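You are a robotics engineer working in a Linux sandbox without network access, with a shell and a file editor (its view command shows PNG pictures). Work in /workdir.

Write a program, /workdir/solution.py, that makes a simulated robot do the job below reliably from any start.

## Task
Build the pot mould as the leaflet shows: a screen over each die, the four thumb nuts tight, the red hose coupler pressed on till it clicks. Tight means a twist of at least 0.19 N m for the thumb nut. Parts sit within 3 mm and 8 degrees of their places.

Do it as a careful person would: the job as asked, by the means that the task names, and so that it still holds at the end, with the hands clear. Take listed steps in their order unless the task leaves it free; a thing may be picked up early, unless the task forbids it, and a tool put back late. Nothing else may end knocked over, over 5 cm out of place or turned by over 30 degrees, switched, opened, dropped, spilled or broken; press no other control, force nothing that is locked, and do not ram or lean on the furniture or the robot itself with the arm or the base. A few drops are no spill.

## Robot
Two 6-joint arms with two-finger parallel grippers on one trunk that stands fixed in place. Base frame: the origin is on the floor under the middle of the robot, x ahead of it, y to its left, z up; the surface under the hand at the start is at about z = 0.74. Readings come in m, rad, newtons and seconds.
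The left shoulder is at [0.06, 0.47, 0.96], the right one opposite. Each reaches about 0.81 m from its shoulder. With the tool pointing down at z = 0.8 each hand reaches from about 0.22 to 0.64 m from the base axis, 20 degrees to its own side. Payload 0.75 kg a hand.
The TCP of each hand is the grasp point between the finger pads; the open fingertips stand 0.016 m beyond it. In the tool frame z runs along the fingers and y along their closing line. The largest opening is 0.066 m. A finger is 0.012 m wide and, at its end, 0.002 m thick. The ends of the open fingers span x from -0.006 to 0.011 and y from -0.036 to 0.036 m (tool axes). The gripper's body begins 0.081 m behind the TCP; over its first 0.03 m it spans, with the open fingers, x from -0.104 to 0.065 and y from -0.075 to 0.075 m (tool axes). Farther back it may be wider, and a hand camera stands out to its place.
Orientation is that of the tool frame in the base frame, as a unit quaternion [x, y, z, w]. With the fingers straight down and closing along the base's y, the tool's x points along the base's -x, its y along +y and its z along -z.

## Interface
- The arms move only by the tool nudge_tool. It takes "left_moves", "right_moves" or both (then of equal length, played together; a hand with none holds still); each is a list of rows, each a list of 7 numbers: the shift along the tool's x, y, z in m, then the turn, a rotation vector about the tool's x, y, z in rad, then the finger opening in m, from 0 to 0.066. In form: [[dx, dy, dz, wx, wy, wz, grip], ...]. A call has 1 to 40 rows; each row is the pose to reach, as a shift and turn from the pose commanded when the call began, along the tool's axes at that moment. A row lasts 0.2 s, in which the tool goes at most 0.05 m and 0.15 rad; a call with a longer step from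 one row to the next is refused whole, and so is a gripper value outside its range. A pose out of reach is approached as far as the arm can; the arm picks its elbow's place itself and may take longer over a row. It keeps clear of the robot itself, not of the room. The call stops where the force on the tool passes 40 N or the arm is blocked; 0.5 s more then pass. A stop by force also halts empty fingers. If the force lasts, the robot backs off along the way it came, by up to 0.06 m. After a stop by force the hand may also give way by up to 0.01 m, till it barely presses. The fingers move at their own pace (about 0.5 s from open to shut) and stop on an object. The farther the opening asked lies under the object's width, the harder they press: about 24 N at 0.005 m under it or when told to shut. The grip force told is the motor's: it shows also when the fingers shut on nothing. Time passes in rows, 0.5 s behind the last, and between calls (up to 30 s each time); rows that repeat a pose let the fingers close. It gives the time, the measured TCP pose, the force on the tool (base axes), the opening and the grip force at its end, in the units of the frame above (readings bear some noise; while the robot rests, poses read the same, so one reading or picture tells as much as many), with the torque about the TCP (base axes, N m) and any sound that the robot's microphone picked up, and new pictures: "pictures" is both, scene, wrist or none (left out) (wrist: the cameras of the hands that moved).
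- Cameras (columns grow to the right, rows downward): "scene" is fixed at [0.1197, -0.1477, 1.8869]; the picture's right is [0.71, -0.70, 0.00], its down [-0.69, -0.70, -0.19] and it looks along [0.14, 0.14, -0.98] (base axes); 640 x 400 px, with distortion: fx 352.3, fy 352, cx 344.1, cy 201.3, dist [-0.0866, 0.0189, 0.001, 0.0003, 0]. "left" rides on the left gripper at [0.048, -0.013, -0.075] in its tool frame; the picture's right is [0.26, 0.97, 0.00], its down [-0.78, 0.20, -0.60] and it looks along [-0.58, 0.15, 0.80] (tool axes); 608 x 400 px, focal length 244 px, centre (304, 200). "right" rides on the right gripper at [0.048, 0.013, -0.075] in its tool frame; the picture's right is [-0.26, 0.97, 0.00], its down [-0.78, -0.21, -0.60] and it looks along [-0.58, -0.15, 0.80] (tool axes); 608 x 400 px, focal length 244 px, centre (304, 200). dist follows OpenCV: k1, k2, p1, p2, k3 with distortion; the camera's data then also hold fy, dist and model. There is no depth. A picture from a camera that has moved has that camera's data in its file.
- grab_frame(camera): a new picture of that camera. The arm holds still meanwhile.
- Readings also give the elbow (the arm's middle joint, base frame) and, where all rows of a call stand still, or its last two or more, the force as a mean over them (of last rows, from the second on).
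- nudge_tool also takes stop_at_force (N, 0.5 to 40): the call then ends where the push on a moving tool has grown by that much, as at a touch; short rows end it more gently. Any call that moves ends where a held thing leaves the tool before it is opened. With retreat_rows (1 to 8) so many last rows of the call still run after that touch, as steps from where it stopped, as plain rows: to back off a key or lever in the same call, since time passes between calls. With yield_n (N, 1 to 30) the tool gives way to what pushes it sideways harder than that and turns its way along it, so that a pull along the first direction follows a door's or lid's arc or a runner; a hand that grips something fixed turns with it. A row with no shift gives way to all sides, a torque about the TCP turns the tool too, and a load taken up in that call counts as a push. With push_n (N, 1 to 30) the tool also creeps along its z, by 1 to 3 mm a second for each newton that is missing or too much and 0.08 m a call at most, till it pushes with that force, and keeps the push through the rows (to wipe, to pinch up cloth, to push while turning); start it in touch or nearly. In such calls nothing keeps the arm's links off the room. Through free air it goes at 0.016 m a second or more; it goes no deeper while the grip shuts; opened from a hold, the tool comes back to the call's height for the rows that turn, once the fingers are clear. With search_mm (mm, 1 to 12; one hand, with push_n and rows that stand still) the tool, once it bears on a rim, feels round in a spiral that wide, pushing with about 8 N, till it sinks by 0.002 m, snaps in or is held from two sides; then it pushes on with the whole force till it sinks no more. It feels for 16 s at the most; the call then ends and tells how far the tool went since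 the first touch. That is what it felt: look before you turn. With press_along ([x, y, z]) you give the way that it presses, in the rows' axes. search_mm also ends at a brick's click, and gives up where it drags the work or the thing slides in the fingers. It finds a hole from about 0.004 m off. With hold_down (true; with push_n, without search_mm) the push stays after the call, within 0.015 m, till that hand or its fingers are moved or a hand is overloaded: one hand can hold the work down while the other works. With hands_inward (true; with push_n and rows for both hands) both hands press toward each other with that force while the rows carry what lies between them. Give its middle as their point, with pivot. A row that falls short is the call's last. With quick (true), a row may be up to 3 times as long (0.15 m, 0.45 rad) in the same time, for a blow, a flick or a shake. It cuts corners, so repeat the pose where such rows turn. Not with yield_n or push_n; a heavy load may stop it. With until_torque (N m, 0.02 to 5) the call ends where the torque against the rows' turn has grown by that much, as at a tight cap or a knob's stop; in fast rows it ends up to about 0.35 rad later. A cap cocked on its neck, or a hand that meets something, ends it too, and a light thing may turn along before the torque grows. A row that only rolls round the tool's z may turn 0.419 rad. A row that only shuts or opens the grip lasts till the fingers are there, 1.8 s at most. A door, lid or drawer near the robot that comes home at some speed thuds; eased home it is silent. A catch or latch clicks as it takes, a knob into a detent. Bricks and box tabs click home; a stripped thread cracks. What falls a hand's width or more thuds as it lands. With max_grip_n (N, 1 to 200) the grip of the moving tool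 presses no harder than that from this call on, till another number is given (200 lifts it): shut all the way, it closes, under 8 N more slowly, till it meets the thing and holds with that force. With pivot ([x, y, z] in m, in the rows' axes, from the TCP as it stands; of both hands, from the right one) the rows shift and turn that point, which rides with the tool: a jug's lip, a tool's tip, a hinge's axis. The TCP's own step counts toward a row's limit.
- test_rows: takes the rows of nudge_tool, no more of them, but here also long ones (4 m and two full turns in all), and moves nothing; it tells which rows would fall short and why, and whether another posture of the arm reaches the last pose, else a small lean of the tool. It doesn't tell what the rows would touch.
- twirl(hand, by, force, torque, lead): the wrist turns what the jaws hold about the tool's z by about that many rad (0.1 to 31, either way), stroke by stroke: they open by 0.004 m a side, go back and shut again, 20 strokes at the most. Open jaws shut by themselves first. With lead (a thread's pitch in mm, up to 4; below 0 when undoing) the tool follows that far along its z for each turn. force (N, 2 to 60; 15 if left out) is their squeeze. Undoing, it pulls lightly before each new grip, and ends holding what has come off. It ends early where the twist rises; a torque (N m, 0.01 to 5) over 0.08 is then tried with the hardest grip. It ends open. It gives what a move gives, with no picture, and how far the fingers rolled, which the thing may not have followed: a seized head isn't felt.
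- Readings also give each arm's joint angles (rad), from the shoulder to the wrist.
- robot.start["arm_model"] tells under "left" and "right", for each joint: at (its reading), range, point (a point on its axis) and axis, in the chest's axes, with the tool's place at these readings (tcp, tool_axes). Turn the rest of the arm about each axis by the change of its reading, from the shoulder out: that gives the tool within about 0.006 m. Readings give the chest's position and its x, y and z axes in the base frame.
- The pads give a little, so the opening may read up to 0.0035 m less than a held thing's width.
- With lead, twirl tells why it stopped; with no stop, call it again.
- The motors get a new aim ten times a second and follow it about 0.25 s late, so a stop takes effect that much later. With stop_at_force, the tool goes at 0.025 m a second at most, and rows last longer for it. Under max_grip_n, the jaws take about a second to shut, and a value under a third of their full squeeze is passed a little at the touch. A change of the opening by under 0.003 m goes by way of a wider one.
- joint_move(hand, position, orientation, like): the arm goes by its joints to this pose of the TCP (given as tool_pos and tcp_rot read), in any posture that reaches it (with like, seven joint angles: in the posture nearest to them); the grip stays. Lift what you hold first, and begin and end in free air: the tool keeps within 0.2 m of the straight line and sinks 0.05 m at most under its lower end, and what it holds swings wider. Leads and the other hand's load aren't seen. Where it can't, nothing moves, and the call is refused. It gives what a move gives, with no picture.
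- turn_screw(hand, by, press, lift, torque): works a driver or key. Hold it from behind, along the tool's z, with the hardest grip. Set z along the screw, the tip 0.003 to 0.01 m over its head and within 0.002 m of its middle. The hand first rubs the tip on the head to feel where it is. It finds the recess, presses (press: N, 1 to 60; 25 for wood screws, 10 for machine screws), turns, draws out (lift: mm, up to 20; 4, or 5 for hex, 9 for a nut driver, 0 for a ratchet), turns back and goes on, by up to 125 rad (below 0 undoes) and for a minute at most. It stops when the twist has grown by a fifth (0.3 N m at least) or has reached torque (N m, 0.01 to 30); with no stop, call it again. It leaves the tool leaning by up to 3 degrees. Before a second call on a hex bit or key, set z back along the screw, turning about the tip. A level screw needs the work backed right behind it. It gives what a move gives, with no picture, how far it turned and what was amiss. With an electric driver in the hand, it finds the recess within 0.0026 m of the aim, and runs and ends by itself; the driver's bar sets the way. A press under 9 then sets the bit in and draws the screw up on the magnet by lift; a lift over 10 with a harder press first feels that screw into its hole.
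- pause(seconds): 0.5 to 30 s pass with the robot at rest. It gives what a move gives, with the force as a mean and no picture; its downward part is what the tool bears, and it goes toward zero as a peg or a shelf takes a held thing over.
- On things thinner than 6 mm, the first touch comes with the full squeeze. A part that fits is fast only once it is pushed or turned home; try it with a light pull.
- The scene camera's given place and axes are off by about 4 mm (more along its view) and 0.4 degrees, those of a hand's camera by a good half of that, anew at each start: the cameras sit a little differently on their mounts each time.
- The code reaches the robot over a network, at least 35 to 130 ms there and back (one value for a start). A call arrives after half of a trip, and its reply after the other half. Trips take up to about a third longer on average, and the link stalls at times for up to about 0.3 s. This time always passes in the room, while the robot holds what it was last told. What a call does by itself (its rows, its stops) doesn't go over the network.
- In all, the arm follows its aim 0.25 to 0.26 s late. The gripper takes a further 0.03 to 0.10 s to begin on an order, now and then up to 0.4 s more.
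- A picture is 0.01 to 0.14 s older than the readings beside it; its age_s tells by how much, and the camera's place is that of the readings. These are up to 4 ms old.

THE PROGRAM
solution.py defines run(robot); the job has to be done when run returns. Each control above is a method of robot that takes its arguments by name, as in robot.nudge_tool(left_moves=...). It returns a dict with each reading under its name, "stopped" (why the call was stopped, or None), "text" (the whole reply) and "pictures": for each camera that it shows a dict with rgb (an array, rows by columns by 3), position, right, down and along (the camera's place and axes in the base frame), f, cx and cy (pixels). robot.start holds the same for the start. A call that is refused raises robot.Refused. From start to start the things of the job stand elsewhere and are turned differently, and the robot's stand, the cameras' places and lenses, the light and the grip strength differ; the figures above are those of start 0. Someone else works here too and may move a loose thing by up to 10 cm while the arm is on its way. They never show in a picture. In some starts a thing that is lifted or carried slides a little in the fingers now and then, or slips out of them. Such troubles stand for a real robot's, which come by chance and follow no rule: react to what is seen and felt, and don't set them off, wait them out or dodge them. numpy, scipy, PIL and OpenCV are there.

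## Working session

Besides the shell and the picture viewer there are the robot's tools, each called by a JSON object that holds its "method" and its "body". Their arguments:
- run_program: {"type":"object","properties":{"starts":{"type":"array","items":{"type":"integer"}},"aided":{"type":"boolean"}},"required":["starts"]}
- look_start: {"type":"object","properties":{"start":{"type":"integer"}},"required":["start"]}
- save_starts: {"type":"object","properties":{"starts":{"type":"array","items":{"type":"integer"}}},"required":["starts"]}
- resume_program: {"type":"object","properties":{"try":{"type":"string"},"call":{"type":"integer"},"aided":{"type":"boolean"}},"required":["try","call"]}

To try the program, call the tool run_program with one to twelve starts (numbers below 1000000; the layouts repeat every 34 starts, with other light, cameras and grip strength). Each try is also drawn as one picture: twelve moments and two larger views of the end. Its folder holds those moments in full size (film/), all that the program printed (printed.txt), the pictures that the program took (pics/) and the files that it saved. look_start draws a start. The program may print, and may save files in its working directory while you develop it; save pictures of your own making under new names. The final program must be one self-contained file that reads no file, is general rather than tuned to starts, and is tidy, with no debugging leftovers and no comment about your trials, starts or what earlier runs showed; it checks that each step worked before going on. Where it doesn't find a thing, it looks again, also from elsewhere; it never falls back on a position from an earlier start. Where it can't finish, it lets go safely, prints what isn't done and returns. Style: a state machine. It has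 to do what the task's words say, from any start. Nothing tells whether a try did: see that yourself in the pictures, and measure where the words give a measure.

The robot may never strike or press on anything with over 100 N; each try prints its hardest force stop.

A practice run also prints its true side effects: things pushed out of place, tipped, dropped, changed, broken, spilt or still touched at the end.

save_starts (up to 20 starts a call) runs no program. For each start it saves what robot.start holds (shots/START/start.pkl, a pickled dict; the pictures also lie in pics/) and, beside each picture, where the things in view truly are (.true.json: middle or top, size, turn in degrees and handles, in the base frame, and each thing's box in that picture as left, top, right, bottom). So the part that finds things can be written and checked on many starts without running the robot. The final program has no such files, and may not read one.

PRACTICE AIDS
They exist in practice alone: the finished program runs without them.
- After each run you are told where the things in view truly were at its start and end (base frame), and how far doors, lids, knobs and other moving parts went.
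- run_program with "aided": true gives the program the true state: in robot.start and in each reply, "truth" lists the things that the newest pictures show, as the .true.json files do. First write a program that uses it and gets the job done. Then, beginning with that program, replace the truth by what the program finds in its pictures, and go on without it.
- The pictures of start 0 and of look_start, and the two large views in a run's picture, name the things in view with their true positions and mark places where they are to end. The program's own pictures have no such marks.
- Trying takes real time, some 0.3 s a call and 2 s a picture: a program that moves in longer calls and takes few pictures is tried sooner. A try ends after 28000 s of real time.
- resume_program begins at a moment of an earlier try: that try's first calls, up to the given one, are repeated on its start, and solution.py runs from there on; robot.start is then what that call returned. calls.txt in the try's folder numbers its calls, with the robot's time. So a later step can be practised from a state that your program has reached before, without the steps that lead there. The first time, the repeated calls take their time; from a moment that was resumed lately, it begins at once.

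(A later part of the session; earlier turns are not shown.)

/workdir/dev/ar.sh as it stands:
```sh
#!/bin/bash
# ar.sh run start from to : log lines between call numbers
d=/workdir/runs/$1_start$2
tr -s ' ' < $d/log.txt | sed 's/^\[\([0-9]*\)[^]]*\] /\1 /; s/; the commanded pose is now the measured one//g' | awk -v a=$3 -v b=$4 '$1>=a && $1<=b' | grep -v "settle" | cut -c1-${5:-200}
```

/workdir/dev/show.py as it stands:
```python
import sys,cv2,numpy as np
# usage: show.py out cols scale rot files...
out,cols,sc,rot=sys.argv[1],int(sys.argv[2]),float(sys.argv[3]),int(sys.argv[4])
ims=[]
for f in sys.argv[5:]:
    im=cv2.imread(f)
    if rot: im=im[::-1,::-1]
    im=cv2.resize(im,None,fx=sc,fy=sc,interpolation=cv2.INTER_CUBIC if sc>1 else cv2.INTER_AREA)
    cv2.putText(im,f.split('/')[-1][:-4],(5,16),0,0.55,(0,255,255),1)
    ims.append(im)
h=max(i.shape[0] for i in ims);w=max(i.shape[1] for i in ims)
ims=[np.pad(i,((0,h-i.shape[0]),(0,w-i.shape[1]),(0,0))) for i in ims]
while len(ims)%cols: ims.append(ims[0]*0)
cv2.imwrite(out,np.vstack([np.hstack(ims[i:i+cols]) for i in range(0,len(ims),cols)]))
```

{"method": "run_program", "body": {"starts": [122,121,124,118,120,114,110,103,108,112,127,131], "aided": true}}

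```text
start 122: the program ran to its end; ended at 1807 s after 1014 calls; force stops 0; side effects: none; picture: runs/025_start122/film.png
truly, at the start (base frame, m): round die middle [0.365, 0.397, 0.757], turned 152.0 degrees; round screen middle [0.474, -0.346, 0.758], turned 38.0 degrees; round die middle [0.382, 0.305, 0.757], turned -19.0 degrees; round screen middle [0.412, -0.061, 0.758], turned 116.0 degrees; round die middle [0.496, 0.304, 0.757], turned -79.0 degrees; round screen middle [0.494, -0.166, 0.758], turned -6.0 degrees; round-hole clamp bar middle [0.568, 0.382, 0.745], turned -87.0 degrees; square die middle [0.701, 0.104, 0.757], turned 104.0 degrees; square screen middle [0.385, -0.29, 0.758], turned -140.0 degrees; square die middle [0.454, 0.505, 0.757], turned -55.0 degrees; square screen middle [0.481, -0.246, 0.758], turned 122.0 degrees; square die middle [0.398, 0.077, 0.757], turned -38.0 degrees; square screen middle [0.446, -0.429, 0.758], turned 23.0 degrees; square-hole clamp bar middle [0.652, -0.276, 0.745], turned 44.0 degrees; thumb nut middle [0.494, 0.366, 0.754], turned 28.0 degrees; thumb nut middle [0.644, 0.259, 0.754], turned -51.0 degrees
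truly, at the end (base frame, m): round screen middle [0.576, 0.091, 0.79], turned 30.0 degrees; round screen middle [0.578, -0.031, 0.79], turned 146.0 degrees; round screen middle [0.578, 0.03, 0.79], turned 54.0 degrees; round-hole clamp bar middle [0.575, 0.055, 0.814], turned -91.0 degrees; square screen middle [0.514, 0.09, 0.79], turned -90.0 degrees; square screen middle [0.514, -0.029, 0.79], turned 90.0 degrees; square screen middle [0.514, 0.03, 0.79], turned 180.0 degrees; square-hole clamp bar middle [0.652, -0.276, 0.745], turned 44.0 degrees; thumb nut middle [0.494, 0.366, 0.754], turned 28.0 degrees; thumb nut middle [0.644, 0.259, 0.754], turned -51.0 degrees; thumb nut middle [0.404, 0.086, 0.754], turned 61.0 degrees; thumb nut middle [0.35, 0.175, 0.754], turned -52.0 degrees; hose coupler middle [0.42, -0.176, 0.762], turned -31.0 degrees
grasp, round screen: the fingers do not get round it
search, round-hole bar: a bar is not to be seen
search, round-hole bar: a bar is not to be seen
search, round-hole bar: a bar is not to be seen
Not done: round-hole bar, square-hole bar, thumb nut, thumb nut, thumb nut, thumb nut, hose coupler

start 121: the program ran to its end; ended at 1602 s after 809 calls; force stops 0; side effects: none; picture: runs/025_start121/film.png
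truly, at the start (base frame, m): round die middle [0.664, 0.252, 0.757], turned -48.0 degrees; round screen middle [0.37, -0.033, 0.758], turned 75.0 degrees; round die middle [0.321, 0.265, 0.757], turned -165.0 degrees; round screen middle [0.415, -0.435, 0.758], turned 125.0 degrees; round die middle [0.406, 0.407, 0.757], turned -117.0 degrees; round screen middle [0.313, -0.453, 0.758], turned -92.0 degrees; round-hole clamp bar middle [0.6, 0.512, 0.745], turned -88.0 degrees; square die middle [0.319, 0.198, 0.757], turned -19.0 degrees; square screen middle [0.342, -0.118, 0.758], turned 11.0 degrees; square die middle [0.462, 0.304, 0.757], turned -140.0 degrees; square screen middle [0.322, -0.199, 0.758], turned 176.0 degrees; square die middle [0.4, 0.151, 0.757], turned 1.0 degrees; square screen middle [0.406, -0.357, 0.758], turned -4.0 degrees; square-hole clamp bar middle [0.577, -0.208, 0.745], turned -112.0 degrees; thumb nut middle [0.591, -0.036, 0.754], turned 117.0 degrees; thumb nut middle [0.306, 0.108, 0.754], turned -85.0 degrees
truly, at the end (base frame, m): round screen middle [0.527, 0.02, 0.79], turned 119.0 degrees; round screen middle [0.527, 0.079, 0.79], turned 142.0 degrees; round screen middle [0.527, 0.14, 0.79], turned -17.0 degrees; round-hole clamp bar middle [0.6, 0.512, 0.745], turned -88.0 degrees; square die middle [0.463, 0.14, 0.789], turned 90.0 degrees; square screen middle [0.463, 0.02, 0.79], turned 90.0 degrees; square screen middle [0.462, 0.079, 0.79], turned -179.0 degrees; square screen middle [0.485, -0.033, 0.791], turned 17.0 degrees; square-hole clamp bar middle [0.577, -0.208, 0.745], turned -112.0 degrees; thumb nut middle [0.373, 0.018, 0.754], turned 178.0 degrees; thumb nut middle [0.306, 0.108, 0.754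], turned -85.0 degrees; thumb nut middle [0.616, 0.137, 0.754], turned 32.0 degrees; thumb nut middle [0.387, 0.257, 0.754], turned 90.0 degrees; hose coupler middle [0.46, -0.176, 0.762], turned -56.0 degrees
grasp, round die: it is not as it seemed from above
search, square screen: a screen is not to be seen
search, square screen: a screen is not to be seen
search, square screen: a screen is not to be seen
search, square screen: a screen is not to be seen
Not done: square screen, round-hole bar, square-hole bar, thumb nut, thumb nut, thumb nut, thumb nut, hose coupler

start 124: the program ran to its end; ended at 1553 s after 1137 calls; force stops 0; side effects: none; picture: runs/025_start124/film.png
truly, at the start (base frame, m): round die middle [0.387, 0.239, 0.757], turned -178.0 degrees; round screen middle [0.596, -0.085, 0.758], turned 172.0 degrees; round die middle [0.337, 0.415, 0.757], turned -65.0 degrees; round screen middle [0.371, -0.057, 0.758], turned 51.0 degrees; round die middle [0.377, 0.513, 0.757], turned 32.0 degrees; round screen middle [0.324, -0.232, 0.758], turned -85.0 degrees; round-hole clamp bar middle [0.535, 0.405, 0.745], turned -90.0 degrees; square die middle [0.481, 0.58, 0.757], turned 138.0 degrees; square screen middle [0.49, -0.421, 0.758], turned -107.0 degrees; square die middle [0.391, 0.348, 0.757], turned 143.0 degrees; square screen middle [0.377, -0.403, 0.758], turned 110.0 degrees; square die middle [0.667, 0.23, 0.757], turned -57.0 degrees; square screen middle [0.467, -0.181, 0.758], turned -4.0 degrees; square-hole clamp bar middle [0.63, -0.296, 0.745], turned -68.0 degrees; thumb nut middle [0.47, 0.243, 0.754], turned -61.0 degrees; thumb nut middle [0.434, 0.409, 0.754], turned -155.0 degrees
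truly, at the end (base frame, m): round screen middle [0.527, 0.021, 0.79], turned -126.0 degrees; round screen middle [0.528, 0.141, 0.79], turned 29.0 degrees; round screen middle [0.528, 0.08, 0.79], turned -146.0 degrees; round-hole clamp bar middle [0.527, 0.081, 0.779], turned -90.0 degrees; square screen middle [0.463, 0.08, 0.79], turned -90.0 degrees; square screen middle [0.463, 0.14, 0.79], turned 180.0 degrees; square screen middle [0.463, 0.02, 0.79], turned 0.0 degrees; square-hole clamp bar middle [0.464, 0.08, 0.779], turned -90.0 degrees; thumb nut middle [0.527, 0.196, 0.805], turned -126.0 degrees; thumb nut middle [0.463, 0.196, 0.805], turned 71.0 degrees; thumb nut middle [0.527, -0.036, 0.805], turned -126.0 degrees; thumb nut middle [0.463, -0.036, 0.805], turned 7.0 degrees; hose coupler middle [0.589, 0.08, 0.787], turned 138.0 degrees
grasp, square die: the fingers did not close on it
locate, square die: it is not where it was
The mould is built.

start 118: the program ran to its end; ended at 465 s after 340 calls; force stops 0; side effects: none; picture: runs/025_start118/film.png
truly, at the start (base frame, m): round die middle [0.453, 0.081, 0.757], turned -172.0 degrees; round screen middle [0.52, -0.171, 0.758], turned -38.0 degrees; round die middle [0.4, 0.345, 0.757], turned 64.0 degrees; round screen middle [0.491, -0.475, 0.758], turned -95.0 degrees; round die middle [0.587, 0.263, 0.757], turned -51.0 degrees; round screen middle [0.37, -0.093, 0.758], turned -139.0 degrees; round-hole clamp bar middle [0.589, 0.443, 0.745], turned -90.0 degrees; square die middle [0.366, 0.505, 0.757], turned 63.0 degrees; square screen middle [0.629, -0.16, 0.758], turned 155.0 degrees; square die middle [0.369, 0.426, 0.757], turned 121.0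 degrees; square screen middle [0.401, -0.234, 0.758], turned 44.0 degrees; square die middle [0.504, 0.371, 0.757], turned -32.0 degrees; square screen middle [0.553, -0.298, 0.758], turned -109.0 degrees; square-hole clamp bar middle [0.735, -0.331, 0.745], turned 141.0 degrees; thumb nut middle [0.673, 0.256, 0.754], turned -164.0 degrees; thumb nut middle [0.665, 0.189, 0.754], turned -179.0 degrees
truly, at the end (base frame, m): round die middle [0.577, -0.03, 0.789], turned -157.0 degrees; round screen middle [0.52, -0.171, 0.758], turned -38.0 degrees; round die middle [0.577, 0.09, 0.789], turned 109.0 degrees; round screen middle [0.491, -0.475, 0.758], turned -95.0 degrees; round die middle [0.577, 0.03, 0.789], turned -36.0 degrees; round screen middle [0.37, -0.093, 0.758], turned -139.0 degrees; round-hole clamp bar middle [0.589, 0.443, 0.745], turned -90.0 degrees; square die middle [0.513, 0.03, 0.789], turned 0.0 degrees; square screen middle [0.629, -0.16, 0.758], turned 155.0 degrees; square die middle [0.513, -0.03, 0.789], turned -89.0 degrees; square screen middle [0.401, -0.234, 0.758], turned 44.0 degrees; square die middle [0.653, 0.089, 0.755], turned -34.0 degrees; square screen middle [0.553, -0.298, 0.758], turned -109.0 degrees; square-hole clamp bar middle [0.735, -0.331, 0.745], turned 141.0 degrees; thumb nut middle [0.673, 0.256, 0.754], turned -164.0 degrees; thumb nut middle [0.665, 0.189, 0.754], turned -179.0 degrees
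make_room, square die: no hand gets at it
make_room, square die: no hand gets at it
make_room, square die: no hand gets at it
make_room, square die: no hand gets at it
make_room, square die: no hand gets at it
make_room, square die: no hand gets at it
make_room, square die: no hand gets at it
make_room, square die: no hand gets at it
Not done: square die, round screen, round screen, round screen, square screen, square screen, square screen, round-hole bar, square-hole bar, thumb nut, thumb nut, thumb nut, thumb nut, hose coupler

start 120: the program ran to its end; ended at 1429 s after 734 calls; force stops 0; side effects: none; picture: runs/025_start120/film.png
truly, at the start (base frame, m): round die middle [0.376, 0.092, 0.757], turned 78.0 degrees; round screen middle [0.521, -0.184, 0.758], turned -62.0 degrees; round die middle [0.438, 0.486, 0.757], turned 155.0 degrees; round screen middle [0.488, -0.338, 0.758], turned -147.0 degrees; round die middle [0.358, 0.456, 0.757], turned -119.0 degrees; round screen middle [0.599, -0.475, 0.758], turned 32.0 degrees; round-hole clamp bar middle [0.624, 0.373, 0.745], turned 52.0 degrees; square die middle [0.484, 0.22, 0.757], turned -2.0 degrees; square screen middle [0.419, -0.039, 0.758], turned -85.0 degrees; square die middle [0.408, 0.37, 0.757], turned -159.0 degrees; square screen middle [0.401, -0.256, 0.758], turned -81.0 degrees; square die middle [0.402, 0.155, 0.757], turned -76.0 degrees; square screen middle [0.369, -0.405, 0.758], turned 16.0 degrees; square-hole clamp bar middle [0.612, -0.275, 0.745], turned -96.0 degrees; thumb nut middle [0.692, 0.117, 0.754], turned -143.0 degrees; thumb nut middle [0.435, 0.285, 0.754], turned -48.0 degrees
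truly, at the end (base frame, m): round screen middle [0.577, -0.029, 0.79], turned -16.0 degrees; round screen middle [0.577, 0.09, 0.79], turned -72.0 degrees; round screen middle [0.578, 0.03, 0.79], turned 123.0 degrees; round-hole clamp bar middle [0.624, 0.373, 0.745], turned 52.0 degrees; square screen middle [0.513, 0.03, 0.79], turned 0.0 degrees; square die middle [0.513, 0.09, 0.789], turned -90.0 degrees; square screen middle [0.562, -0.065, 0.793], turned -6.0 degrees; square screen middle [0.513, -0.031, 0.79], turned 90.0 degrees; square-hole clamp bar middle [0.612, -0.275, 0.745], turned -96.0 degrees; thumb nut middle [0.692, 0.117, 0.754], turned -143.0 degrees; thumb nut middle [0.435, 0.285, 0.754], turned -48.0 degrees; thumb nut middle [0.381, -0.181, 0.754], turned -104.0 degrees; thumb nut middle [0.461, 0.139, 0.754], turned 35.0 degrees; hose coupler middle [0.383, 0.244, 0.762], turned -151.0 degrees
make_room, square screen: no hand gets at it
search, square screen: a screen is not to be seen
make_room, square screen: no hand gets at it
make_room, square screen: no hand gets at it
search, square screen: a screen is not to be seen
Not done: square screen, round-hole bar, square-hole bar, thumb nut, thumb nut, thumb nut, thumb nut, hose coupler

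start 114: the program ran to its end; ended at 2253 s after 1145 calls; force stops 0; side effects: none; picture: runs/025_start114/film.png
truly, at the start (base frame, m): round die middle [0.368, 0.129, 0.757], turned -51.0 degrees; round screen middle [0.632, -0.183, 0.758], turned 146.0 degrees; round die middle [0.307, 0.214, 0.757], turned 44.0 degrees; round screen middle [0.412, -0.341, 0.758], turned -95.0 degrees; round die middle [0.428, 0.277, 0.757], turned 75.0 degrees; round screen middle [0.334, -0.506, 0.758], turned 144.0 degrees; round-hole clamp bar middle [0.611, 0.411, 0.745], turned 43.0 degrees; square die middle [0.331, 0.471, 0.757], turned -16.0 degrees; square screen middle [0.387, 0.022, 0.758], turned 108.0 degrees; square die middle [0.439, 0.394, 0.757], turned -56.0 degrees; square screen middle [0.333, -0.412, 0.758], turned -112.0 degrees; square die middle [0.46, 0.179, 0.757], turned -14.0 degrees; square screen middle [0.641, -0.307, 0.758], turned 83.0 degrees; square-hole clamp bar middle [0.535, -0.345, 0.745], turned -90.0 degrees; thumb nut middle [0.387, 0.191, 0.754], turned 31.0 degrees; thumb nut middle [0.337, 0.402, 0.754], turned 70.0 degrees
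truly, at the end (base frame, m): round screen middle [0.528, -0.02, 0.79], turned 162.0 degrees; round screen middle [0.526, 0.039, 0.79], turned -134.0 degrees; round screen middle [0.527, -0.08, 0.79], turned 163.0 degrees; round-hole clamp bar middle [0.611, 0.411, 0.745], turned 43.0 degrees; square die middle [0.463, -0.08, 0.789], turned 180.0 degrees; square screen middle [0.462, -0.021, 0.79], turned -180.0 degrees; square screen middle [0.464, 0.041, 0.79], turned -90.0 degrees; square screen middle [0.503, -0.071, 0.806], turned 167.0 degrees; square-hole clamp bar middle [0.535, -0.345, 0.745], turned -90.0 degrees; thumb nut middle [0.387, 0.191, 0.754], turned 31.0 degrees; thumb nut middle [0.337, 0.402, 0.754], turned 70.0 degrees; thumb nut middle [0.645, 0.121, 0.754], turned 152.0 degrees; thumb nut middle [0.418, -0.237, 0.754], turned -12.0 degrees; hose coupler middle [0.632, -0.045, 0.762], turned -72.0 degrees
grasp, round die: the left arm fell short: stopped in row 7 (left hand): the held thing left the tool; the commanded pose is now the measured one
insert, square die: it does not go down to its seat
carry, square die: it has slipped out of the fingers
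carry, square die: the left arm fell short: stopped in row 33 (left hand): the held thing left the tool; the commanded pose is now the measured one
insert, round screen: it does not go in
search, square screen: a screen is not to be seen
grasp, square screen: the right arm fell short: stopped in row 7 (right hand): the held thing left the tool; the commanded pose is now the measured one
search, square screen: a screen is not to be seen
search, square screen: a screen is not to be seen
search, square screen: a screen is not to be seen
make_room, square screen: no hand gets at it
search, square screen: a screen is not to be seen
Not done: square screen, round-hole bar, square-hole bar, thumb nut, thumb nut, thumb nut, thumb nut, hose coupler

start 110: the program ran to its end; ended at 1525 s after 1053 calls; force stops 0; side effects: none; picture: runs/025_start110/film.png
truly, at the start (base frame, m): round die middle [0.361, 0.224, 0.757], turned -70.0 degrees; round screen middle [0.409, -0.408, 0.758], turned 179.0 degrees; round die middle [0.446, 0.396, 0.757], turned -153.0 degrees; round screen middle [0.561, -0.587, 0.758], turned -100.0 degrees; round die middle [0.333, 0.31, 0.757], turned -175.0 degrees; round screen middle [0.609, -0.339, 0.758], turned 91.0 degrees; round-hole clamp bar middle [0.645, 0.238, 0.745], turned 114.0 degrees; square die middle [0.609, 0.044, 0.757], turned 142.0 degrees; square screen middle [0.335, -0.261, 0.758], turned 123.0 degrees; square die middle [0.471, 0.28, 0.757], turned -38.0 degrees; square screen middle [0.321, -0.418, 0.758], turned -152.0 degrees; square die middle [0.428, 0.205, 0.757], turned 117.0 degrees; square screen middle [0.441, -0.56, 0.758], turned -99.0 degrees; square-hole clamp bar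 middle [0.535, -0.395, 0.745], turned -90.0 degrees; thumb nut middle [0.595, -0.121, 0.754], turned 113.0 degrees; thumb nut middle [0.381, -0.114, 0.754], turned -31.0 degrees
truly, at the end (base frame, m): round screen middle [0.526, -0.13, 0.79], turned 149.0 degrees; round screen middle [0.526, -0.07, 0.79], turned -42.0 degrees; round screen middle [0.526, -0.01, 0.79], turned 147.0 degrees; round-hole clamp bar middle [0.524, -0.07, 0.789], turned 88.0 degrees; square screen middle [0.462, -0.07, 0.79], turned 90.0 degrees; square screen middle [0.463, -0.13, 0.79], turned -89.0 degrees; square screen middle [0.462, -0.01, 0.79], turned 90.0 degrees; square-hole clamp bar middle [0.463, -0.07, 0.779], turned -90.0 degrees; thumb nut middle [0.531, -0.184, 0.818], turned 77.0 degrees; thumb nut middle [0.527, 0.046, 0.805], turned -82.0 degrees; thumb nut middle [0.38, 0.162, 0.754], turned 92.0 degrees; thumb nut middle [0.463, 0.046, 0.805], turned 36.0 degrees; hose coupler middle [0.451, -0.257, 0.762], turned -78.0 degrees
grasp, round die: it is not as it seemed from above
insert, square screen: it does not go down to its seat
grasp, round-hole bar: the right arm fell short: stopped in row 7 (right hand): the held thing left the tool; the commanded pose is now the measured one
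verify, square-hole bar: it does not sit right
grasp, thumb nut: the fingers do not get round it
verify, thumb nut: it does not sit right
locate, thumb nut: it is not where it was
locate, thumb nut: it is not where it was
locate, thumb nut: it is not where it was
locate, thumb nut: it is not where it was
search, thumb nut: a nut is not to be seen
Not done: thumb nut, thumb nut, hose coupler

start 103: the program ran to its end; ended at 1374 s after 1002 calls; force stops 0; side effects: none; picture: runs/025_start103/film.png
truly, at the start (base frame, m): round die middle [0.5, 0.42, 0.757], turned 117.0 degrees; round screen middle [0.374, -0.286, 0.758], turned -129.0 degrees; round die middle [0.523, 0.322, 0.757], turned 167.0 degrees; round screen middle [0.626, -0.334, 0.758], turned 55.0 degrees; round die middle [0.495, 0.19, 0.757], turned -19.0 degrees; round screen middle [0.417, -0.557, 0.758], turned -159.0 degrees; round-hole clamp bar middle [0.626, 0.29, 0.745], turned 73.0 degrees; square die middle [0.326, 0.159, 0.757], turned -12.0 degrees; square screen middle [0.32, -0.033, 0.758], turned -157.0 degrees; square die middle [0.402, 0.226, 0.757], turned 63.0 degrees; square screen middle [0.454, -0.423, 0.758], turned -65.0 degrees; square die middle [0.632, 0.021, 0.757], turned -47.0 degrees; square screen middle [0.354, -0.418, 0.758], turned -129.0 degrees; square-hole clamp bar middle [0.544, -0.351, 0.745], turned -89.0 degrees; thumb nut middle [0.409, -0.101, 0.754], turned 112.0 degrees; thumb nut middle [0.305, 0.044, 0.754], turned 35.0 degrees
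truly, at the end (base frame, m): round screen middle [0.527, -0.079, 0.79], turned -39.0 degrees; round screen middle [0.527, -0.02, 0.79], turned 114.0 degrees; round screen middle [0.528, 0.041, 0.79], turned -23.0 degrees; round-hole clamp bar middle [0.528, -0.02, 0.779], turned 90.0 degrees; square screen middle [0.463, -0.02, 0.79], turned -180.0 degrees; square screen middle [0.464, 0.041, 0.79], turned 90.0 degrees; square screen middle [0.463, -0.08, 0.79], turned -90.0 degrees; square-hole clamp bar middle [0.464, -0.02, 0.779], turned -90.0 degrees; thumb nut middle [0.527, -0.136, 0.805], turned 50.0 degrees; thumb nut middle [0.527, 0.096, 0.805], turned -74.0 degrees; thumb nut middle [0.463, 0.096, 0.805], turned -18.0 degrees; thumb nut middle [0.463, -0.136, 0.805], turned -153.0 degrees; hose coupler middle [0.589, -0.02, 0.787], turned 72.0 degrees
grasp, round die: it is not as it seemed from above
The mould is built.

start 108: the program ran to its end; ended at 1718 s after 1168 calls; force stops 0; side effects: none; picture: runs/025_start108/film.png
truly, at the start (base frame, m): round die middle [0.326, -0.083, 0.757], turned 118.0 degrees; round screen middle [0.651, -0.442, 0.758], turned -71.0 degrees; round die middle [0.548, 0.123, 0.757], turned -9.0 degrees; round screen middle [0.421, -0.44, 0.758], turned 72.0 degrees; round die middle [0.343, 0.055, 0.757], turned -32.0 degrees; round screen middle [0.347, -0.519, 0.758], turned -170.0 degrees; round-hole clamp bar middle [0.66, 0.343, 0.745], turned 105.0 degrees; square die middle [0.396, 0.404, 0.757], turned -29.0 degrees; square screen middle [0.633, -0.269, 0.758], turned 158.0 degrees; square die middle [0.533, 0.22, 0.757], turned -165.0 degrees; square screen middle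 [0.45, -0.584, 0.758], turned -17.0 degrees; square die middle [0.453, 0.306, 0.757], turned 140.0 degrees; square screen middle [0.437, -0.355, 0.758], turned 78.0 degrees; square-hole clamp bar middle [0.519, -0.395, 0.745], turned 88.0 degrees; thumb nut middle [0.389, 0.234, 0.754], turned 148.0 degrees; thumb nut middle [0.619, 0.011, 0.754], turned 133.0 degrees
truly, at the end (base frame, m): round screen middle [0.526, -0.01, 0.79], turned 4.0 degrees; round screen middle [0.528, -0.07, 0.79], turned 174.0 degrees; round screen middle [0.527, -0.13, 0.79], turned 144.0 degrees; round-hole clamp bar middle [0.527, -0.07, 0.779], turned 90.0 degrees; square screen middle [0.462, -0.011, 0.79], turned -90.0 degrees; square screen middle [0.464, -0.13, 0.79], turned -90.0 degrees; square screen middle [0.463, -0.07, 0.79], turned 90.0 degrees; square-hole clamp bar middle [0.491, -0.132, 0.814], turned 90.0 degrees; thumb nut middle [0.389, 0.234, 0.754], turned 148.0 degrees; thumb nut middle [0.461, 0.227, 0.754], turned 89.0 degrees; thumb nut middle [0.361, -0.176, 0.754], turned 123.0 degrees; thumb nut middle [0.607, -0.148, 0.754], turned -52.0 degrees; hose coupler middle [0.404, -0.048, 0.762], turned 129.0 degrees
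carry, round die: it has slipped out of the fingers
grasp, square die: the left arm fell short: stopped in row 7 (left hand): the held thing left the tool; the commanded pose is now the measured one
grasp, square screen: the right arm fell short: stopped in row 7 (right hand): the held thing left the tool; the commanded pose is now the measured one
search, square-hole bar: a bar is not to be seen
search, square-hole bar: a bar is not to be seen
search, square-hole bar: a bar is not to be seen
Not done: square-hole bar, thumb nut, thumb nut, thumb nut, thumb nut, hose coupler

start 112: the program ran to its end; ended at 315 s after 188 calls; force stops 0; side effects: none; picture: runs/025_start112/film.png
truly, at the start (base frame, m): round die middle [0.434, 0.286, 0.757], turned 72.0 degrees; round screen middle [0.496, -0.136, 0.758], turned 24.0 degrees; round die middle [0.36, 0.276, 0.757], turned 55.0 degrees; round screen middle [0.629, -0.133, 0.758], turned 97.0 degrees; round die middle [0.577, 0.293, 0.757], turned 40.0 degrees; round screen middle [0.48, -0.443, 0.758], turned 115.0 degrees; round-hole clamp bar middle [0.672, 0.262, 0.745], turned 92.0 degrees; square die middle [0.6, 0.207, 0.757], turned -133.0 degrees; square screen middle [0.423, -0.058, 0.758], turned -2.0 degrees; square die middle [0.493, 0.378, 0.757], turned -145.0 degrees; square screen middle [0.388, -0.155, 0.758], turned -94.0 degrees; square die middle [0.506, 0.454, 0.757], turned 115.0 degrees; square screen middle [0.573, -0.258, 0.758], turned -51.0 degrees; square-hole clamp bar middle [0.752, -0.305, 0.745], turned 136.0 degrees; thumb nut middle [0.431, 0.103, 0.754], turned -89.0 degrees; thumb nut middle [0.516, 0.252, 0.754], turned -108.0 degrees
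truly, at the end (base frame, m): round die middle [0.577, -0.03, 0.789], turned -18.0 degrees; round screen middle [0.496, -0.136, 0.758], turned 24.0 degrees; round die middle [0.577, 0.03, 0.789], turned -20.0 degrees; round screen middle [0.629, -0.133, 0.758], turned 97.0 degrees; round die middle [0.627, 0.058, 0.784], turned 110.0 degrees; round screen middle [0.48, -0.443, 0.758], turned 115.0 degrees; round-hole clamp bar middle [0.672, 0.262, 0.745], turned 92.0 degrees; square die middle [0.6, 0.207, 0.757], turned -133.0 degrees; square screen middle [0.423, -0.058, 0.758], turned -2.0 degrees; square die middle [0.493, 0.378, 0.757], turned -145.0 degrees; square screen middle [0.388, -0.155, 0.758], turned -94.0 degrees; square die middle [0.506, 0.454, 0.757], turned 115.0 degrees; square screen middle [0.573, -0.258, 0.758], turned -51.0 degrees; square-hole clamp bar middle [0.752, -0.305, 0.745], turned 136.0 degrees; thumb nut middle [0.431, 0.103, 0.754], turned -89.0 degrees; thumb nut middle [0.516, 0.252, 0.754], turned -108.0 degrees
carry, round die: the left arm fell short: stopped in row 12 (left hand): the held thing left the tool; the commanded pose is now the measured one
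make_room, round die: no hand gets at it
make_room, round die: no hand gets at it
make_room, round die: no hand gets at it
make_room, round die: no hand gets at it
make_room, round die: no hand gets at it
make_room, round die: no hand gets at it
make_room, round die: no hand gets at it
make_room, round die: no hand gets at it
Not done: round die, square die, square die, square die, round screen, round screen, round screen, square screen, square screen, square screen, round-hole bar, square-hole bar, thumb nut, thumb nut, thumb nut, thumb nut, hose coupler

start 127: the program ran to its end; ended at 1804 s after 899 calls; force stops 0; side effects: none; picture: runs/025_start127/film.png
truly, at the start (base frame, m): round die middle [0.289, 0.242, 0.757], turned -159.0 degrees; round screen middle [0.442, -0.258, 0.758], turned -93.0 degrees; round die middle [0.304, 0.337, 0.757], turned 162.0 degrees; round screen middle [0.51, -0.335, 0.758], turned -109.0 degrees; round die middle [0.316, 0.07, 0.757], turned 157.0 degrees; round screen middle [0.39, -0.364, 0.758], turned 172.0 degrees; round-hole clamp bar middle [0.446, 0.3, 0.745], turned -95.0 degrees; square die middle [0.535, 0.285, 0.757], turned -16.0 degrees; square screen middle [0.515, -0.215, 0.758], turned -94.0 degrees; square die middle [0.536, 0.179, 0.757], turned -69.0 degrees; square screen middle [0.334, -0.285, 0.758], turned 9.0 degrees; square die middle [0.315, -0.127, 0.757], turned -74.0 degrees; square screen middle [0.305, -0.447, 0.758], turned 144.0 degrees; square-hole clamp bar middle [0.665, -0.361, 0.745], turned 86.0 degrees; thumb nut middle [0.632, 0.034, 0.754], turned 9.0 degrees; thumb nut middle [0.288, -0.016, 0.754], turned -136.0 degrees
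truly, at the end (base frame, m): round screen middle [0.476, -0.021, 0.79], turned -2.0 degrees; round screen middle [0.477, -0.08, 0.79], turned -45.0 degrees; round screen middle [0.478, 0.04, 0.79], turned -83.0 degrees; round-hole clamp bar middle [0.446, 0.3, 0.745], turned -95.0 degrees; square die middle [0.413, -0.08, 0.789], turned 0.0 degrees; square screen middle [0.413, -0.019, 0.79], turned 0.0 degrees; square screen middle [0.424, -0.048, 0.809], turned 14.0 degrees; square screen middle [0.414, 0.04, 0.79], turned 0.0 degrees; square-hole clamp bar middle [0.665, -0.361, 0.745], turned 86.0 degrees; thumb nut middle [0.632, 0.034, 0.754], turned 9.0 degrees; thumb nut middle [0.288, -0.016, 0.754], turned -136.0 degrees; thumb nut middle [0.374, 0.249, 0.754], turned 6.0 degrees; thumb nut middle [0.274, -0.183, 0.754], turned -4.0 degrees; hose coupler middle [0.601, -0.074, 0.762], turned 163.0 degrees
grasp, round screen: the left arm fell short: out of reach
search, square screen: a screen is not to be seen
search, square screen: a screen is not to be seen
search, square screen: a screen is not to be seen
Not done: square screen, round-hole bar, square-hole bar, thumb nut, thumb nut, thumb nut, thumb nut, hose coupler

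start 131: the program ran to its end; ended at 1621 s after 1105 calls; force stops 0; side effects: none; picture: runs/025_start131/film.png
truly, at the start (base frame, m): round die middle [0.615, 0.276, 0.757], turned 162.0 degrees; round screen middle [0.375, 0.038, 0.758], turned 32.0 degrees; round die middle [0.31, 0.683, 0.757], turned -101.0 degrees; round screen middle [0.428, -0.067, 0.758], turned -25.0 degrees; round die middle [0.338, 0.386, 0.757], turned 3.0 degrees; round screen middle [0.437, -0.163, 0.758], turned 111.0 degrees; round-hole clamp bar middle [0.636, 0.624, 0.745], turned 60.0 degrees; square die middle [0.317, 0.487, 0.757], turned 127.0 degrees; square screen middle [0.56, -0.016, 0.758], turned 19.0 degrees; square die middle [0.425, 0.584, 0.757], turned -21.0 degrees; square screen middle [0.355, -0.147, 0.758], turned 5.0 degrees; square die middle [0.586, 0.433, 0.757], turned -160.0 degrees; square screen middle [0.425, -0.359, 0.758], turned -33.0 degrees; square-hole clamp bar middle [0.641, -0.219, 0.745], turned -63.0 degrees; thumb nut middle [0.527, 0.389, 0.754], turned -65.0 degrees; thumb nut middle [0.333, 0.191, 0.754], turned 155.0 degrees
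truly, at the end (base frame, m): round screen middle [0.527, 0.12, 0.79], turned 62.0 degrees; round screen middle [0.527, 0.18, 0.79], turned 35.0 degrees; round screen middle [0.527, 0.24, 0.79], turned 153.0 degrees; round-hole clamp bar middle [0.528, 0.179, 0.779], turned -90.0 degrees; square screen middle [0.463, 0.18, 0.79], turned 0.0 degrees; square screen middle [0.464, 0.119, 0.79], turned 0.0 degrees; square screen middle [0.463, 0.24, 0.79], turned 0.0 degrees; square-hole clamp bar middle [0.463, 0.179, 0.779], turned -90.0 degrees; thumb nut middle [0.527, 0.064, 0.805], turned -126.0 degrees; thumb nut middle [0.527, 0.296, 0.805], turned -134.0 degrees; thumb nut middle [0.499, 0.154, 0.797], turned 5.0 degrees; thumb nut middle [0.463, 0.064, 0.805], turned -149.0 degrees; hose coupler middle [0.612, 0.07, 0.762], turned -123.0 degrees
carry, round die: the left arm fell short: stopped in row 12 (left hand): the held thing left the tool; the commanded pose is now the measured one
verify, round die: it does not sit right
align, round die: the left arm fell short: out of reach
make_room, thumb nut: no hand gets at it
Not done: thumb nut, hose coupler
```

```bash
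cd /workdir; for s in 110 114 131 112 118; do echo == $s; grep "DROP\|TROUBLE\|FORGET" runs/025_start$s/log.txt | sed 's/; the commanded.*//; s/ [0-9]*s\]//' | cut -c1-110 | head -24; done
```

```text
== 110
[48 FORGET round die [0.37 0.22 0.76]
[48 TROUBLE it is not as it seemed from above
[423 DROP round screen [-0.09 -0.34  0.12]
[424 FORGET round screen [ 0.41 -0.41  0.86]
[487 TROUBLE it does not go down to its seat
[629 TROUBLE the right arm fell short: stopped in row 7 (right hand): the held thing left the tool
[630 FORGET round-hole bar [ 0.33 -0.02  0.85]
[649 DROP round-hole bar [0.03 0.   0.1 ]
[668 DROP square-hole bar [-0.03  0.    0.1 ]
[679 TROUBLE it does not sit right
[714 FORGET thumb nut [ 0.6  -0.13  0.75]
[742 DROP thumb nut [-0.02  0.13  0.11]
[743 FORGET thumb nut [0.48 0.05 0.85]
[846 TROUBLE the fingers do not get round it
[906 TROUBLE it does not sit right
[910 FORGET thumb nut [ 0.54 -0.19  0.82]
[910 TROUBLE it is not where it was
[923 FORGET thumb nut [ 0.54 -0.2   0.8 ]
[923 TROUBLE it is not where it was
[936 FORGET thumb nut [ 0.54 -0.19  0.81]
[936 TROUBLE it is not where it was
[949 FORGET thumb nut [ 0.54 -0.2   0.81]
[949 TROUBLE it is not where it was
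[1011 TROUBLE a nut is not to be seen
== 114
[134 TROUBLE the left arm fell short: stopped in row 7 (left hand): the held thing left the tool
[135 FORGET round die [0.31 0.22 0.84]
[243 TROUBLE it does not go down to its seat
[277 DROP square die [-0.05  0.41  0.12]
[278 FORGET square die [0.44 0.4  0.86]
[294 TROUBLE it has slipped out of the fingers
[295 FORGET square die [0.44 0.41 0.86]
[315 TROUBLE the left arm fell short: stopped in row 33 (left hand): the held thing left the tool
[316 FORGET square die [0.48 0.1  0.85]
[478 DROP round screen [-0.16 -0.49  0.12]
[479 FORGET round screen [ 0.33 -0.49  0.86]
[521 TROUBLE it does not go in
[652 DROP square screen [ 0.03 -0.06  0.12]
[653 FORGET square screen [ 0.52 -0.07  0.86]
[716 TROUBLE a screen is not to be seen
[781 TROUBLE the right arm fell short: stopped in row 7 (right hand): the held thing left the tool
[782 FORGET square screen [ 0.34 -0.4   0.84]
[847 TROUBLE a screen is not to be seen
[949 TROUBLE a screen is not to be seen
[1012 TROUBLE a screen is not to be seen
[1081 FORGET square screen [ 0.45 -0.05  0.76]
[1081 TROUBLE no hand gets at it
[1144 TROUBLE a screen is not to be seen
== 131
[62 DROP round die [0.12 0.09 0.12]
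[63 FORGET round die [0.62 0.28 0.86]
[120 TROUBLE the left arm fell short: stopped in row 12 (left hand): the held thing left the tool
[132 FORGET round die [0.53 0.19 0.77]
[132 TROUBLE it does not sit right
[173 FORGET round die [0.5  0.44 0.76]
[208 FORGET round die [0.5  0.44 0.76]
[302 TROUBLE the left arm fell short: out of reach
[328 FORGET round die [0.5  0.44 0.76]
[331 FORGET thumb nut [0.53 0.4  0.75]
[363 FORGET round die [0.5  0.43 0.76]
[977 DROP thumb nut [0.02 0.1  0.11]
[978 FORGET thumb nut [0.53 0.29 0.85]
[1032 DROP thumb nut [-0.01 -0.01  0.12]
[1033 FORGET thumb nut [0.49 0.18 0.86]
[1043 FORGET thumb nut [0.51 0.16 0.8 ]
[1043 TROUBLE no hand gets at it
== 112
[57 TROUBLE the left arm fell short: stopped in row 12 (left hand): the held thing left the tool
[58 FORGET round die [0.61 0.09 0.85]
[134 FORGET round die [0.63 0.06 0.78]
[134 TROUBLE no hand gets at it
[141 FORGET round die [0.63 0.06 0.78]
[141 TROUBLE no hand gets at it
[148 FORGET round die [0.63 0.06 0.78]
[148 TROUBLE no hand gets at it
[155 FORGET round die [0.63 0.06 0.78]
[155 TROUBLE no hand gets at it
[162 FORGET round die [0.63 0.06 0.78]
[162 TROUBLE no hand gets at it
[169 FORGET round die [0.63 0.06 0.78]
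[169 TROUBLE no hand gets at it
[176 FORGET round die [0.63 0.06 0.78]
[176 TROUBLE no hand gets at it
[183 FORGET round die [0.63 0.06 0.78]
[183 TROUBLE no hand gets at it
== 118
[169 DROP square die [0.05 0.06 0.12]
[170 FORGET square die [0.6  0.1  0.86]
[286 FORGET square die [0.65 0.1  0.75]
[286 TROUBLE no hand gets at it
[293 FORGET square die [0.65 0.1  0.75]
[293 TROUBLE no hand gets at it
[300 FORGET square die [0.65 0.1  0.75]
[300 TROUBLE no hand gets at it
[307 FORGET square die [0.65 0.1  0.76]
[307 TROUBLE no hand gets at it
[314 FORGET square die [0.65 0.1  0.76]
[314 TROUBLE no hand gets at it
[321 FORGET square die [0.65 0.1  0.75]
[321 TROUBLE no hand gets at it
[328 FORGET square die [0.65 0.1  0.75]
[328 TROUBLE no hand gets at it
[335 FORGET square die [0.65 0.1  0.76]
[335 TROUBLE no hand gets at it
```

```bash
cd /workdir && dev/ar.sh 025 110 645 700 210 | grep -v "look\|seek\|held\|^[0-9]* [A-Z]*$" | head -24; echo; dev/ar.sh 025 110 478 500 170 | grep  "over\|wiggle\|held" | head -14; echo; dev/ar.sh 025 114 232 256 170 | grep  "over\|wiggle" | head -14; echo;  dev/ar.sh 025 114 508 535 170 | grep  "over\|wiggle\|held" | head -16
```

```text
645 shut [ 0.13 -0.48 -0.93] F [-1. -2. 3.] M [-0.13 0.2 0.02] open 56.7 sq 20 [('round-hole clamp bar', [0.319, -0.019, 0.745], 91.0, 0, [0.74, 0.75])]
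649 DROP round-hole bar [0.03 0. 0.1 ]
651 sits round-hole bar (0.0 0.0 0.0 y0.0 l0.0) 0.00/0.61 [('round die', [0.527, -0.07, 0.789], -117.0, 0, [0.772, 0.806]), ('round screen', [0.528, -0.071, 0.79], -36.0, 0, [0.772, 0.809])]
654 sits round-hole bar (-0.6 -0.7 -0.5 y0.1 l1.2) 0.43/0.54 [('round die', [0.527, -0.07, 0.789], -117.0, 0, [0.772, 0.806]), ('round screen', [0.528, -0.071, 0.79], -36.0, 0, [0.772, 0.809])]
657 plan square-hole bar (538.1 -401.0 740.0 y179.9 l0.0) right cost 1.5 tilt 15 [-0. 0. 5.] to (-32.0 0.0 34.3 y0.0 l0.0) [ 0.07 0.75 1.49 0.28 0.96 -1.7 ]
664 shut [0.85 0.6 0.2 ] F [-1. -1. 1.] M [ 0.01 -0.14 -0.09] open 56.9 sq 20 [('square-hole clamp bar', [0.536, -0.395, 0.745], -90.0, 0, [0.74, 0.75])]
668 DROP square-hole bar [-0.03 0. 0.1 ]
670 sits square-hole bar (0.0 0.0 0.0 y0.0 l0.0) 0.00/0.65 [('square screen', [0.462, -0.07, 0.79], 90.0, 0, [0.772, 0.809]), ('square die', [0.463, -0.07, 0.789], -180.0, 0, [0.772, 0.806]), ('square-hole clam
673 sits square-hole bar (-6.2 -0.1 9.9 y3.3 l5.6) 0.47/0.50 [('square screen', [0.462, -0.07, 0.79], 90.0, 0, [0.772, 0.809]), ('square die', [0.463, -0.07, 0.789], -180.0, 0, [0.772, 0.806]), ('square-hole cl
676 sits square-hole bar (-2.8 0.0 10.0 y1.5 l5.5) 0.88/0.59 [('square screen', [0.462, -0.07, 0.79], 90.0, 0, [0.772, 0.809]), ('square die', [0.463, -0.07, 0.789], -180.0, 0, [0.772, 0.806]), ('square-hole cl
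679 sits square-hole bar (-2.3 0.3 9.6 y1.3 l5.4) 0.86/0.65 [('square screen', [0.462, -0.07, 0.79], 90.0, 0, [0.772, 0.809]), ('square die', [0.463, -0.07, 0.789], -180.0, 0, [0.772, 0.806]), ('square-hole cla
679 TROUBLE it does not sit right
683 plan square-hole bar (464.0 -75.0 784.1 y1.4 l5.2) right cost 4.7 tilt 5 [0. 0. 5.] to (-32.0 0.0 34.3 y0.0 l0.0) [ 0.77 0.95 0.91 0.02 1.28 -0.85]
690 shut [-0.14 -0.96 -0.84] F [1. 2. 6.] M [-0.11 0.17 -0.08] open 56.8 sq 21 [('square screen', [0.462, -0.07, 0.79], 90.0, 0, [0.772, 0.809]), ('square die', [0.463, -0.07, 0.789], -180.0, 0, [0.772, 0.806])
693 carry cost 1.5 yaw 90 tilt -0 [ 0.79 1.03 0.79 -0.06 1.37 -0.78] F [ 0. -0. -5.] M [ 0.01 -0.01 0.04] open 56.8 sq 20

480 held square screen 0.60 ['0.60', '0.57', '0.52'] [ 0.08 0.15 -0.67 -7.98 -15.43 0.85]
483 over [-0.24 0.1 38.54] F [ 0. 1. -1.] M [-0.02 0.03 -0.05] open 32.8 sq 20 [('square die', [0.463, -0.01, 0.789], 0.0, 0, [0.772, 0.806]), ('square screen', [0.463, -
484 wiggle 0.0 [-0.76 -0.9 28.26] F [-1. 1. 1.] M [ 0. 0.03 -0.03] open 32.8 sq 20
485 wiggle 0.0 [0.18 1.96 3.71] F [ 0. -0. 8.] M [-0.09 0.11 -0.04] open 31.7 sq 20
486 wiggle 0.0015 [0.23 2.88 3.93] F [2. 2. 7.] M [-0.11 0.17 -0.06] open 31.7 sq 20
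487 wiggle 0.0025 [-0.03 3.1 3.96] F [0. 1. 4.] M [ 0.09 0.03 -0.06] open 31.7 sq 20
491 held square screen 0.28 ['0.60', '0.52', '0.48'] [ 1.94 0.12 -4.67 -9.23 -4.97 1.33]
495 held square screen 0.61 ['0.61', '0.54', '0.54'] [ 0.17 0.1 -0.16 0.37 -5.7 -7.63]

239 over [-1.03 1.87 12.39] F [-2. 3. -1.] M [-0.01 -0.03 -0.01] open 27.0 sq 23 
240 wiggle 0.0 [-0.22 0.71 3.85] F [1. 0. 7.] M [ 0.1 -0.07 0.05] open 27.0 sq 24
241 wiggle 0.0 [-0.07 0.3 3.9 ] F [-2. 3. 8.] M [0.16 0.04 0.07] open 27.0 sq 24
242 wiggle 0.0015 [0.12 0.27 3.85] F [ 1. -1. 4.] M [ 0.02 0.16 -0.07] open 27.0 sq 24
243 wiggle 0.0025 [0.03 0.35 3.96] F [ 2. -2. 4.] M [-0.02 0.22 -0.08] open 27.0 sq 24
255 over [ 0.12 -0.25 13.28] F [ 2. -3. -2.] M [0.01 0. 0. ] open 27.0 sq 24 
256 wiggle 0.0 [-0.18 1.16 3.63] F [ 1. 0. -1.] M [ 0. 0.04 -0.02] open 27.0 sq 24

512 held round screen 0.76 ['0.76', '0.74', '0.69'] [-0.12 -0.09 -0.03 -0.58 -2.53 0. ]
517 over [-1.38 -1.51 34.32] F [2. 4. 0.] M [-0.03 0.04 -0.06] open 35.4 sq 24 
518 wiggle 0.0 [-3.46 -5.15 19.32] F [ 0. -0. 1.] M [ 0.04 0.03 -0.02] open 35.4 sq 24
519 wiggle 0.0015 [-5.64 -6.59 13.66] F [2. 2. 0.] M [-0.01 -0.01 -0.02] open 34.6 sq 24
520 wiggle 0.0025 [-6.56 -6.75 14.88] F [ 4. 4. -1.] M [ 0.02 -0.04 -0.02] open 34.9 sq 24
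521 wiggle 0.004 [-6.07 -6.37 15.4 ] F [ 5. 5. -1.] M [ 0.08 -0.05 -0.01] open 34.5 sq 24
525 held round screen 0.28 ['0.60', '0.52', '0.63'] [ 5.39 6.99 -1. 144.16 -117.68 -2.21]
529 held round screen 0.70 ['0.76', '0.77', '0.70'] [-0.04 -0.24 0.26 15.15 -5.69 -0. ]
535 held round screen 0.72 ['0.75', '0.72', '0.67'] [-0.09 0.07 -0.12 15.24 -3. 0. ]
```

```bash
cd /workdir && for s in 122 121 120 108 127; do echo == $s; grep "DROP" runs/025_start$s/log.txt | tail -1; done; f() { ls runs/025_start$1/v*.jpg | awk -F'/v' -v c=$2 '{if (substr($2,1,4)+0>=c) {print; exit}}'; }; python3 dev/show.py tmp/m.jpg 3 0.55 0 $(f 112 134) $(f 118 286) $(f 131 1043) $(f 114 655) $(for s in 122 121 120 108 127; do f $s $(grep DROP runs/025_start$s/log.txt | tail -1 | sed 's/^\[\([0-9]*\).*/\1/'); done)
```

```text
== 122
[843 1278s] DROP round-hole bar [0.03 0.05 0.09]
== 121
[521 680s] DROP square screen [-0.01 -0.08  0.12]
== 120
[477 578s] DROP square screen [-0.02 -0.1   0.11]
== 108
[1015 1342s] DROP square-hole bar [-0.   -0.06  0.1 ]
== 127
[580 835s] DROP square screen [-0.03 -0.02  0.12]
```

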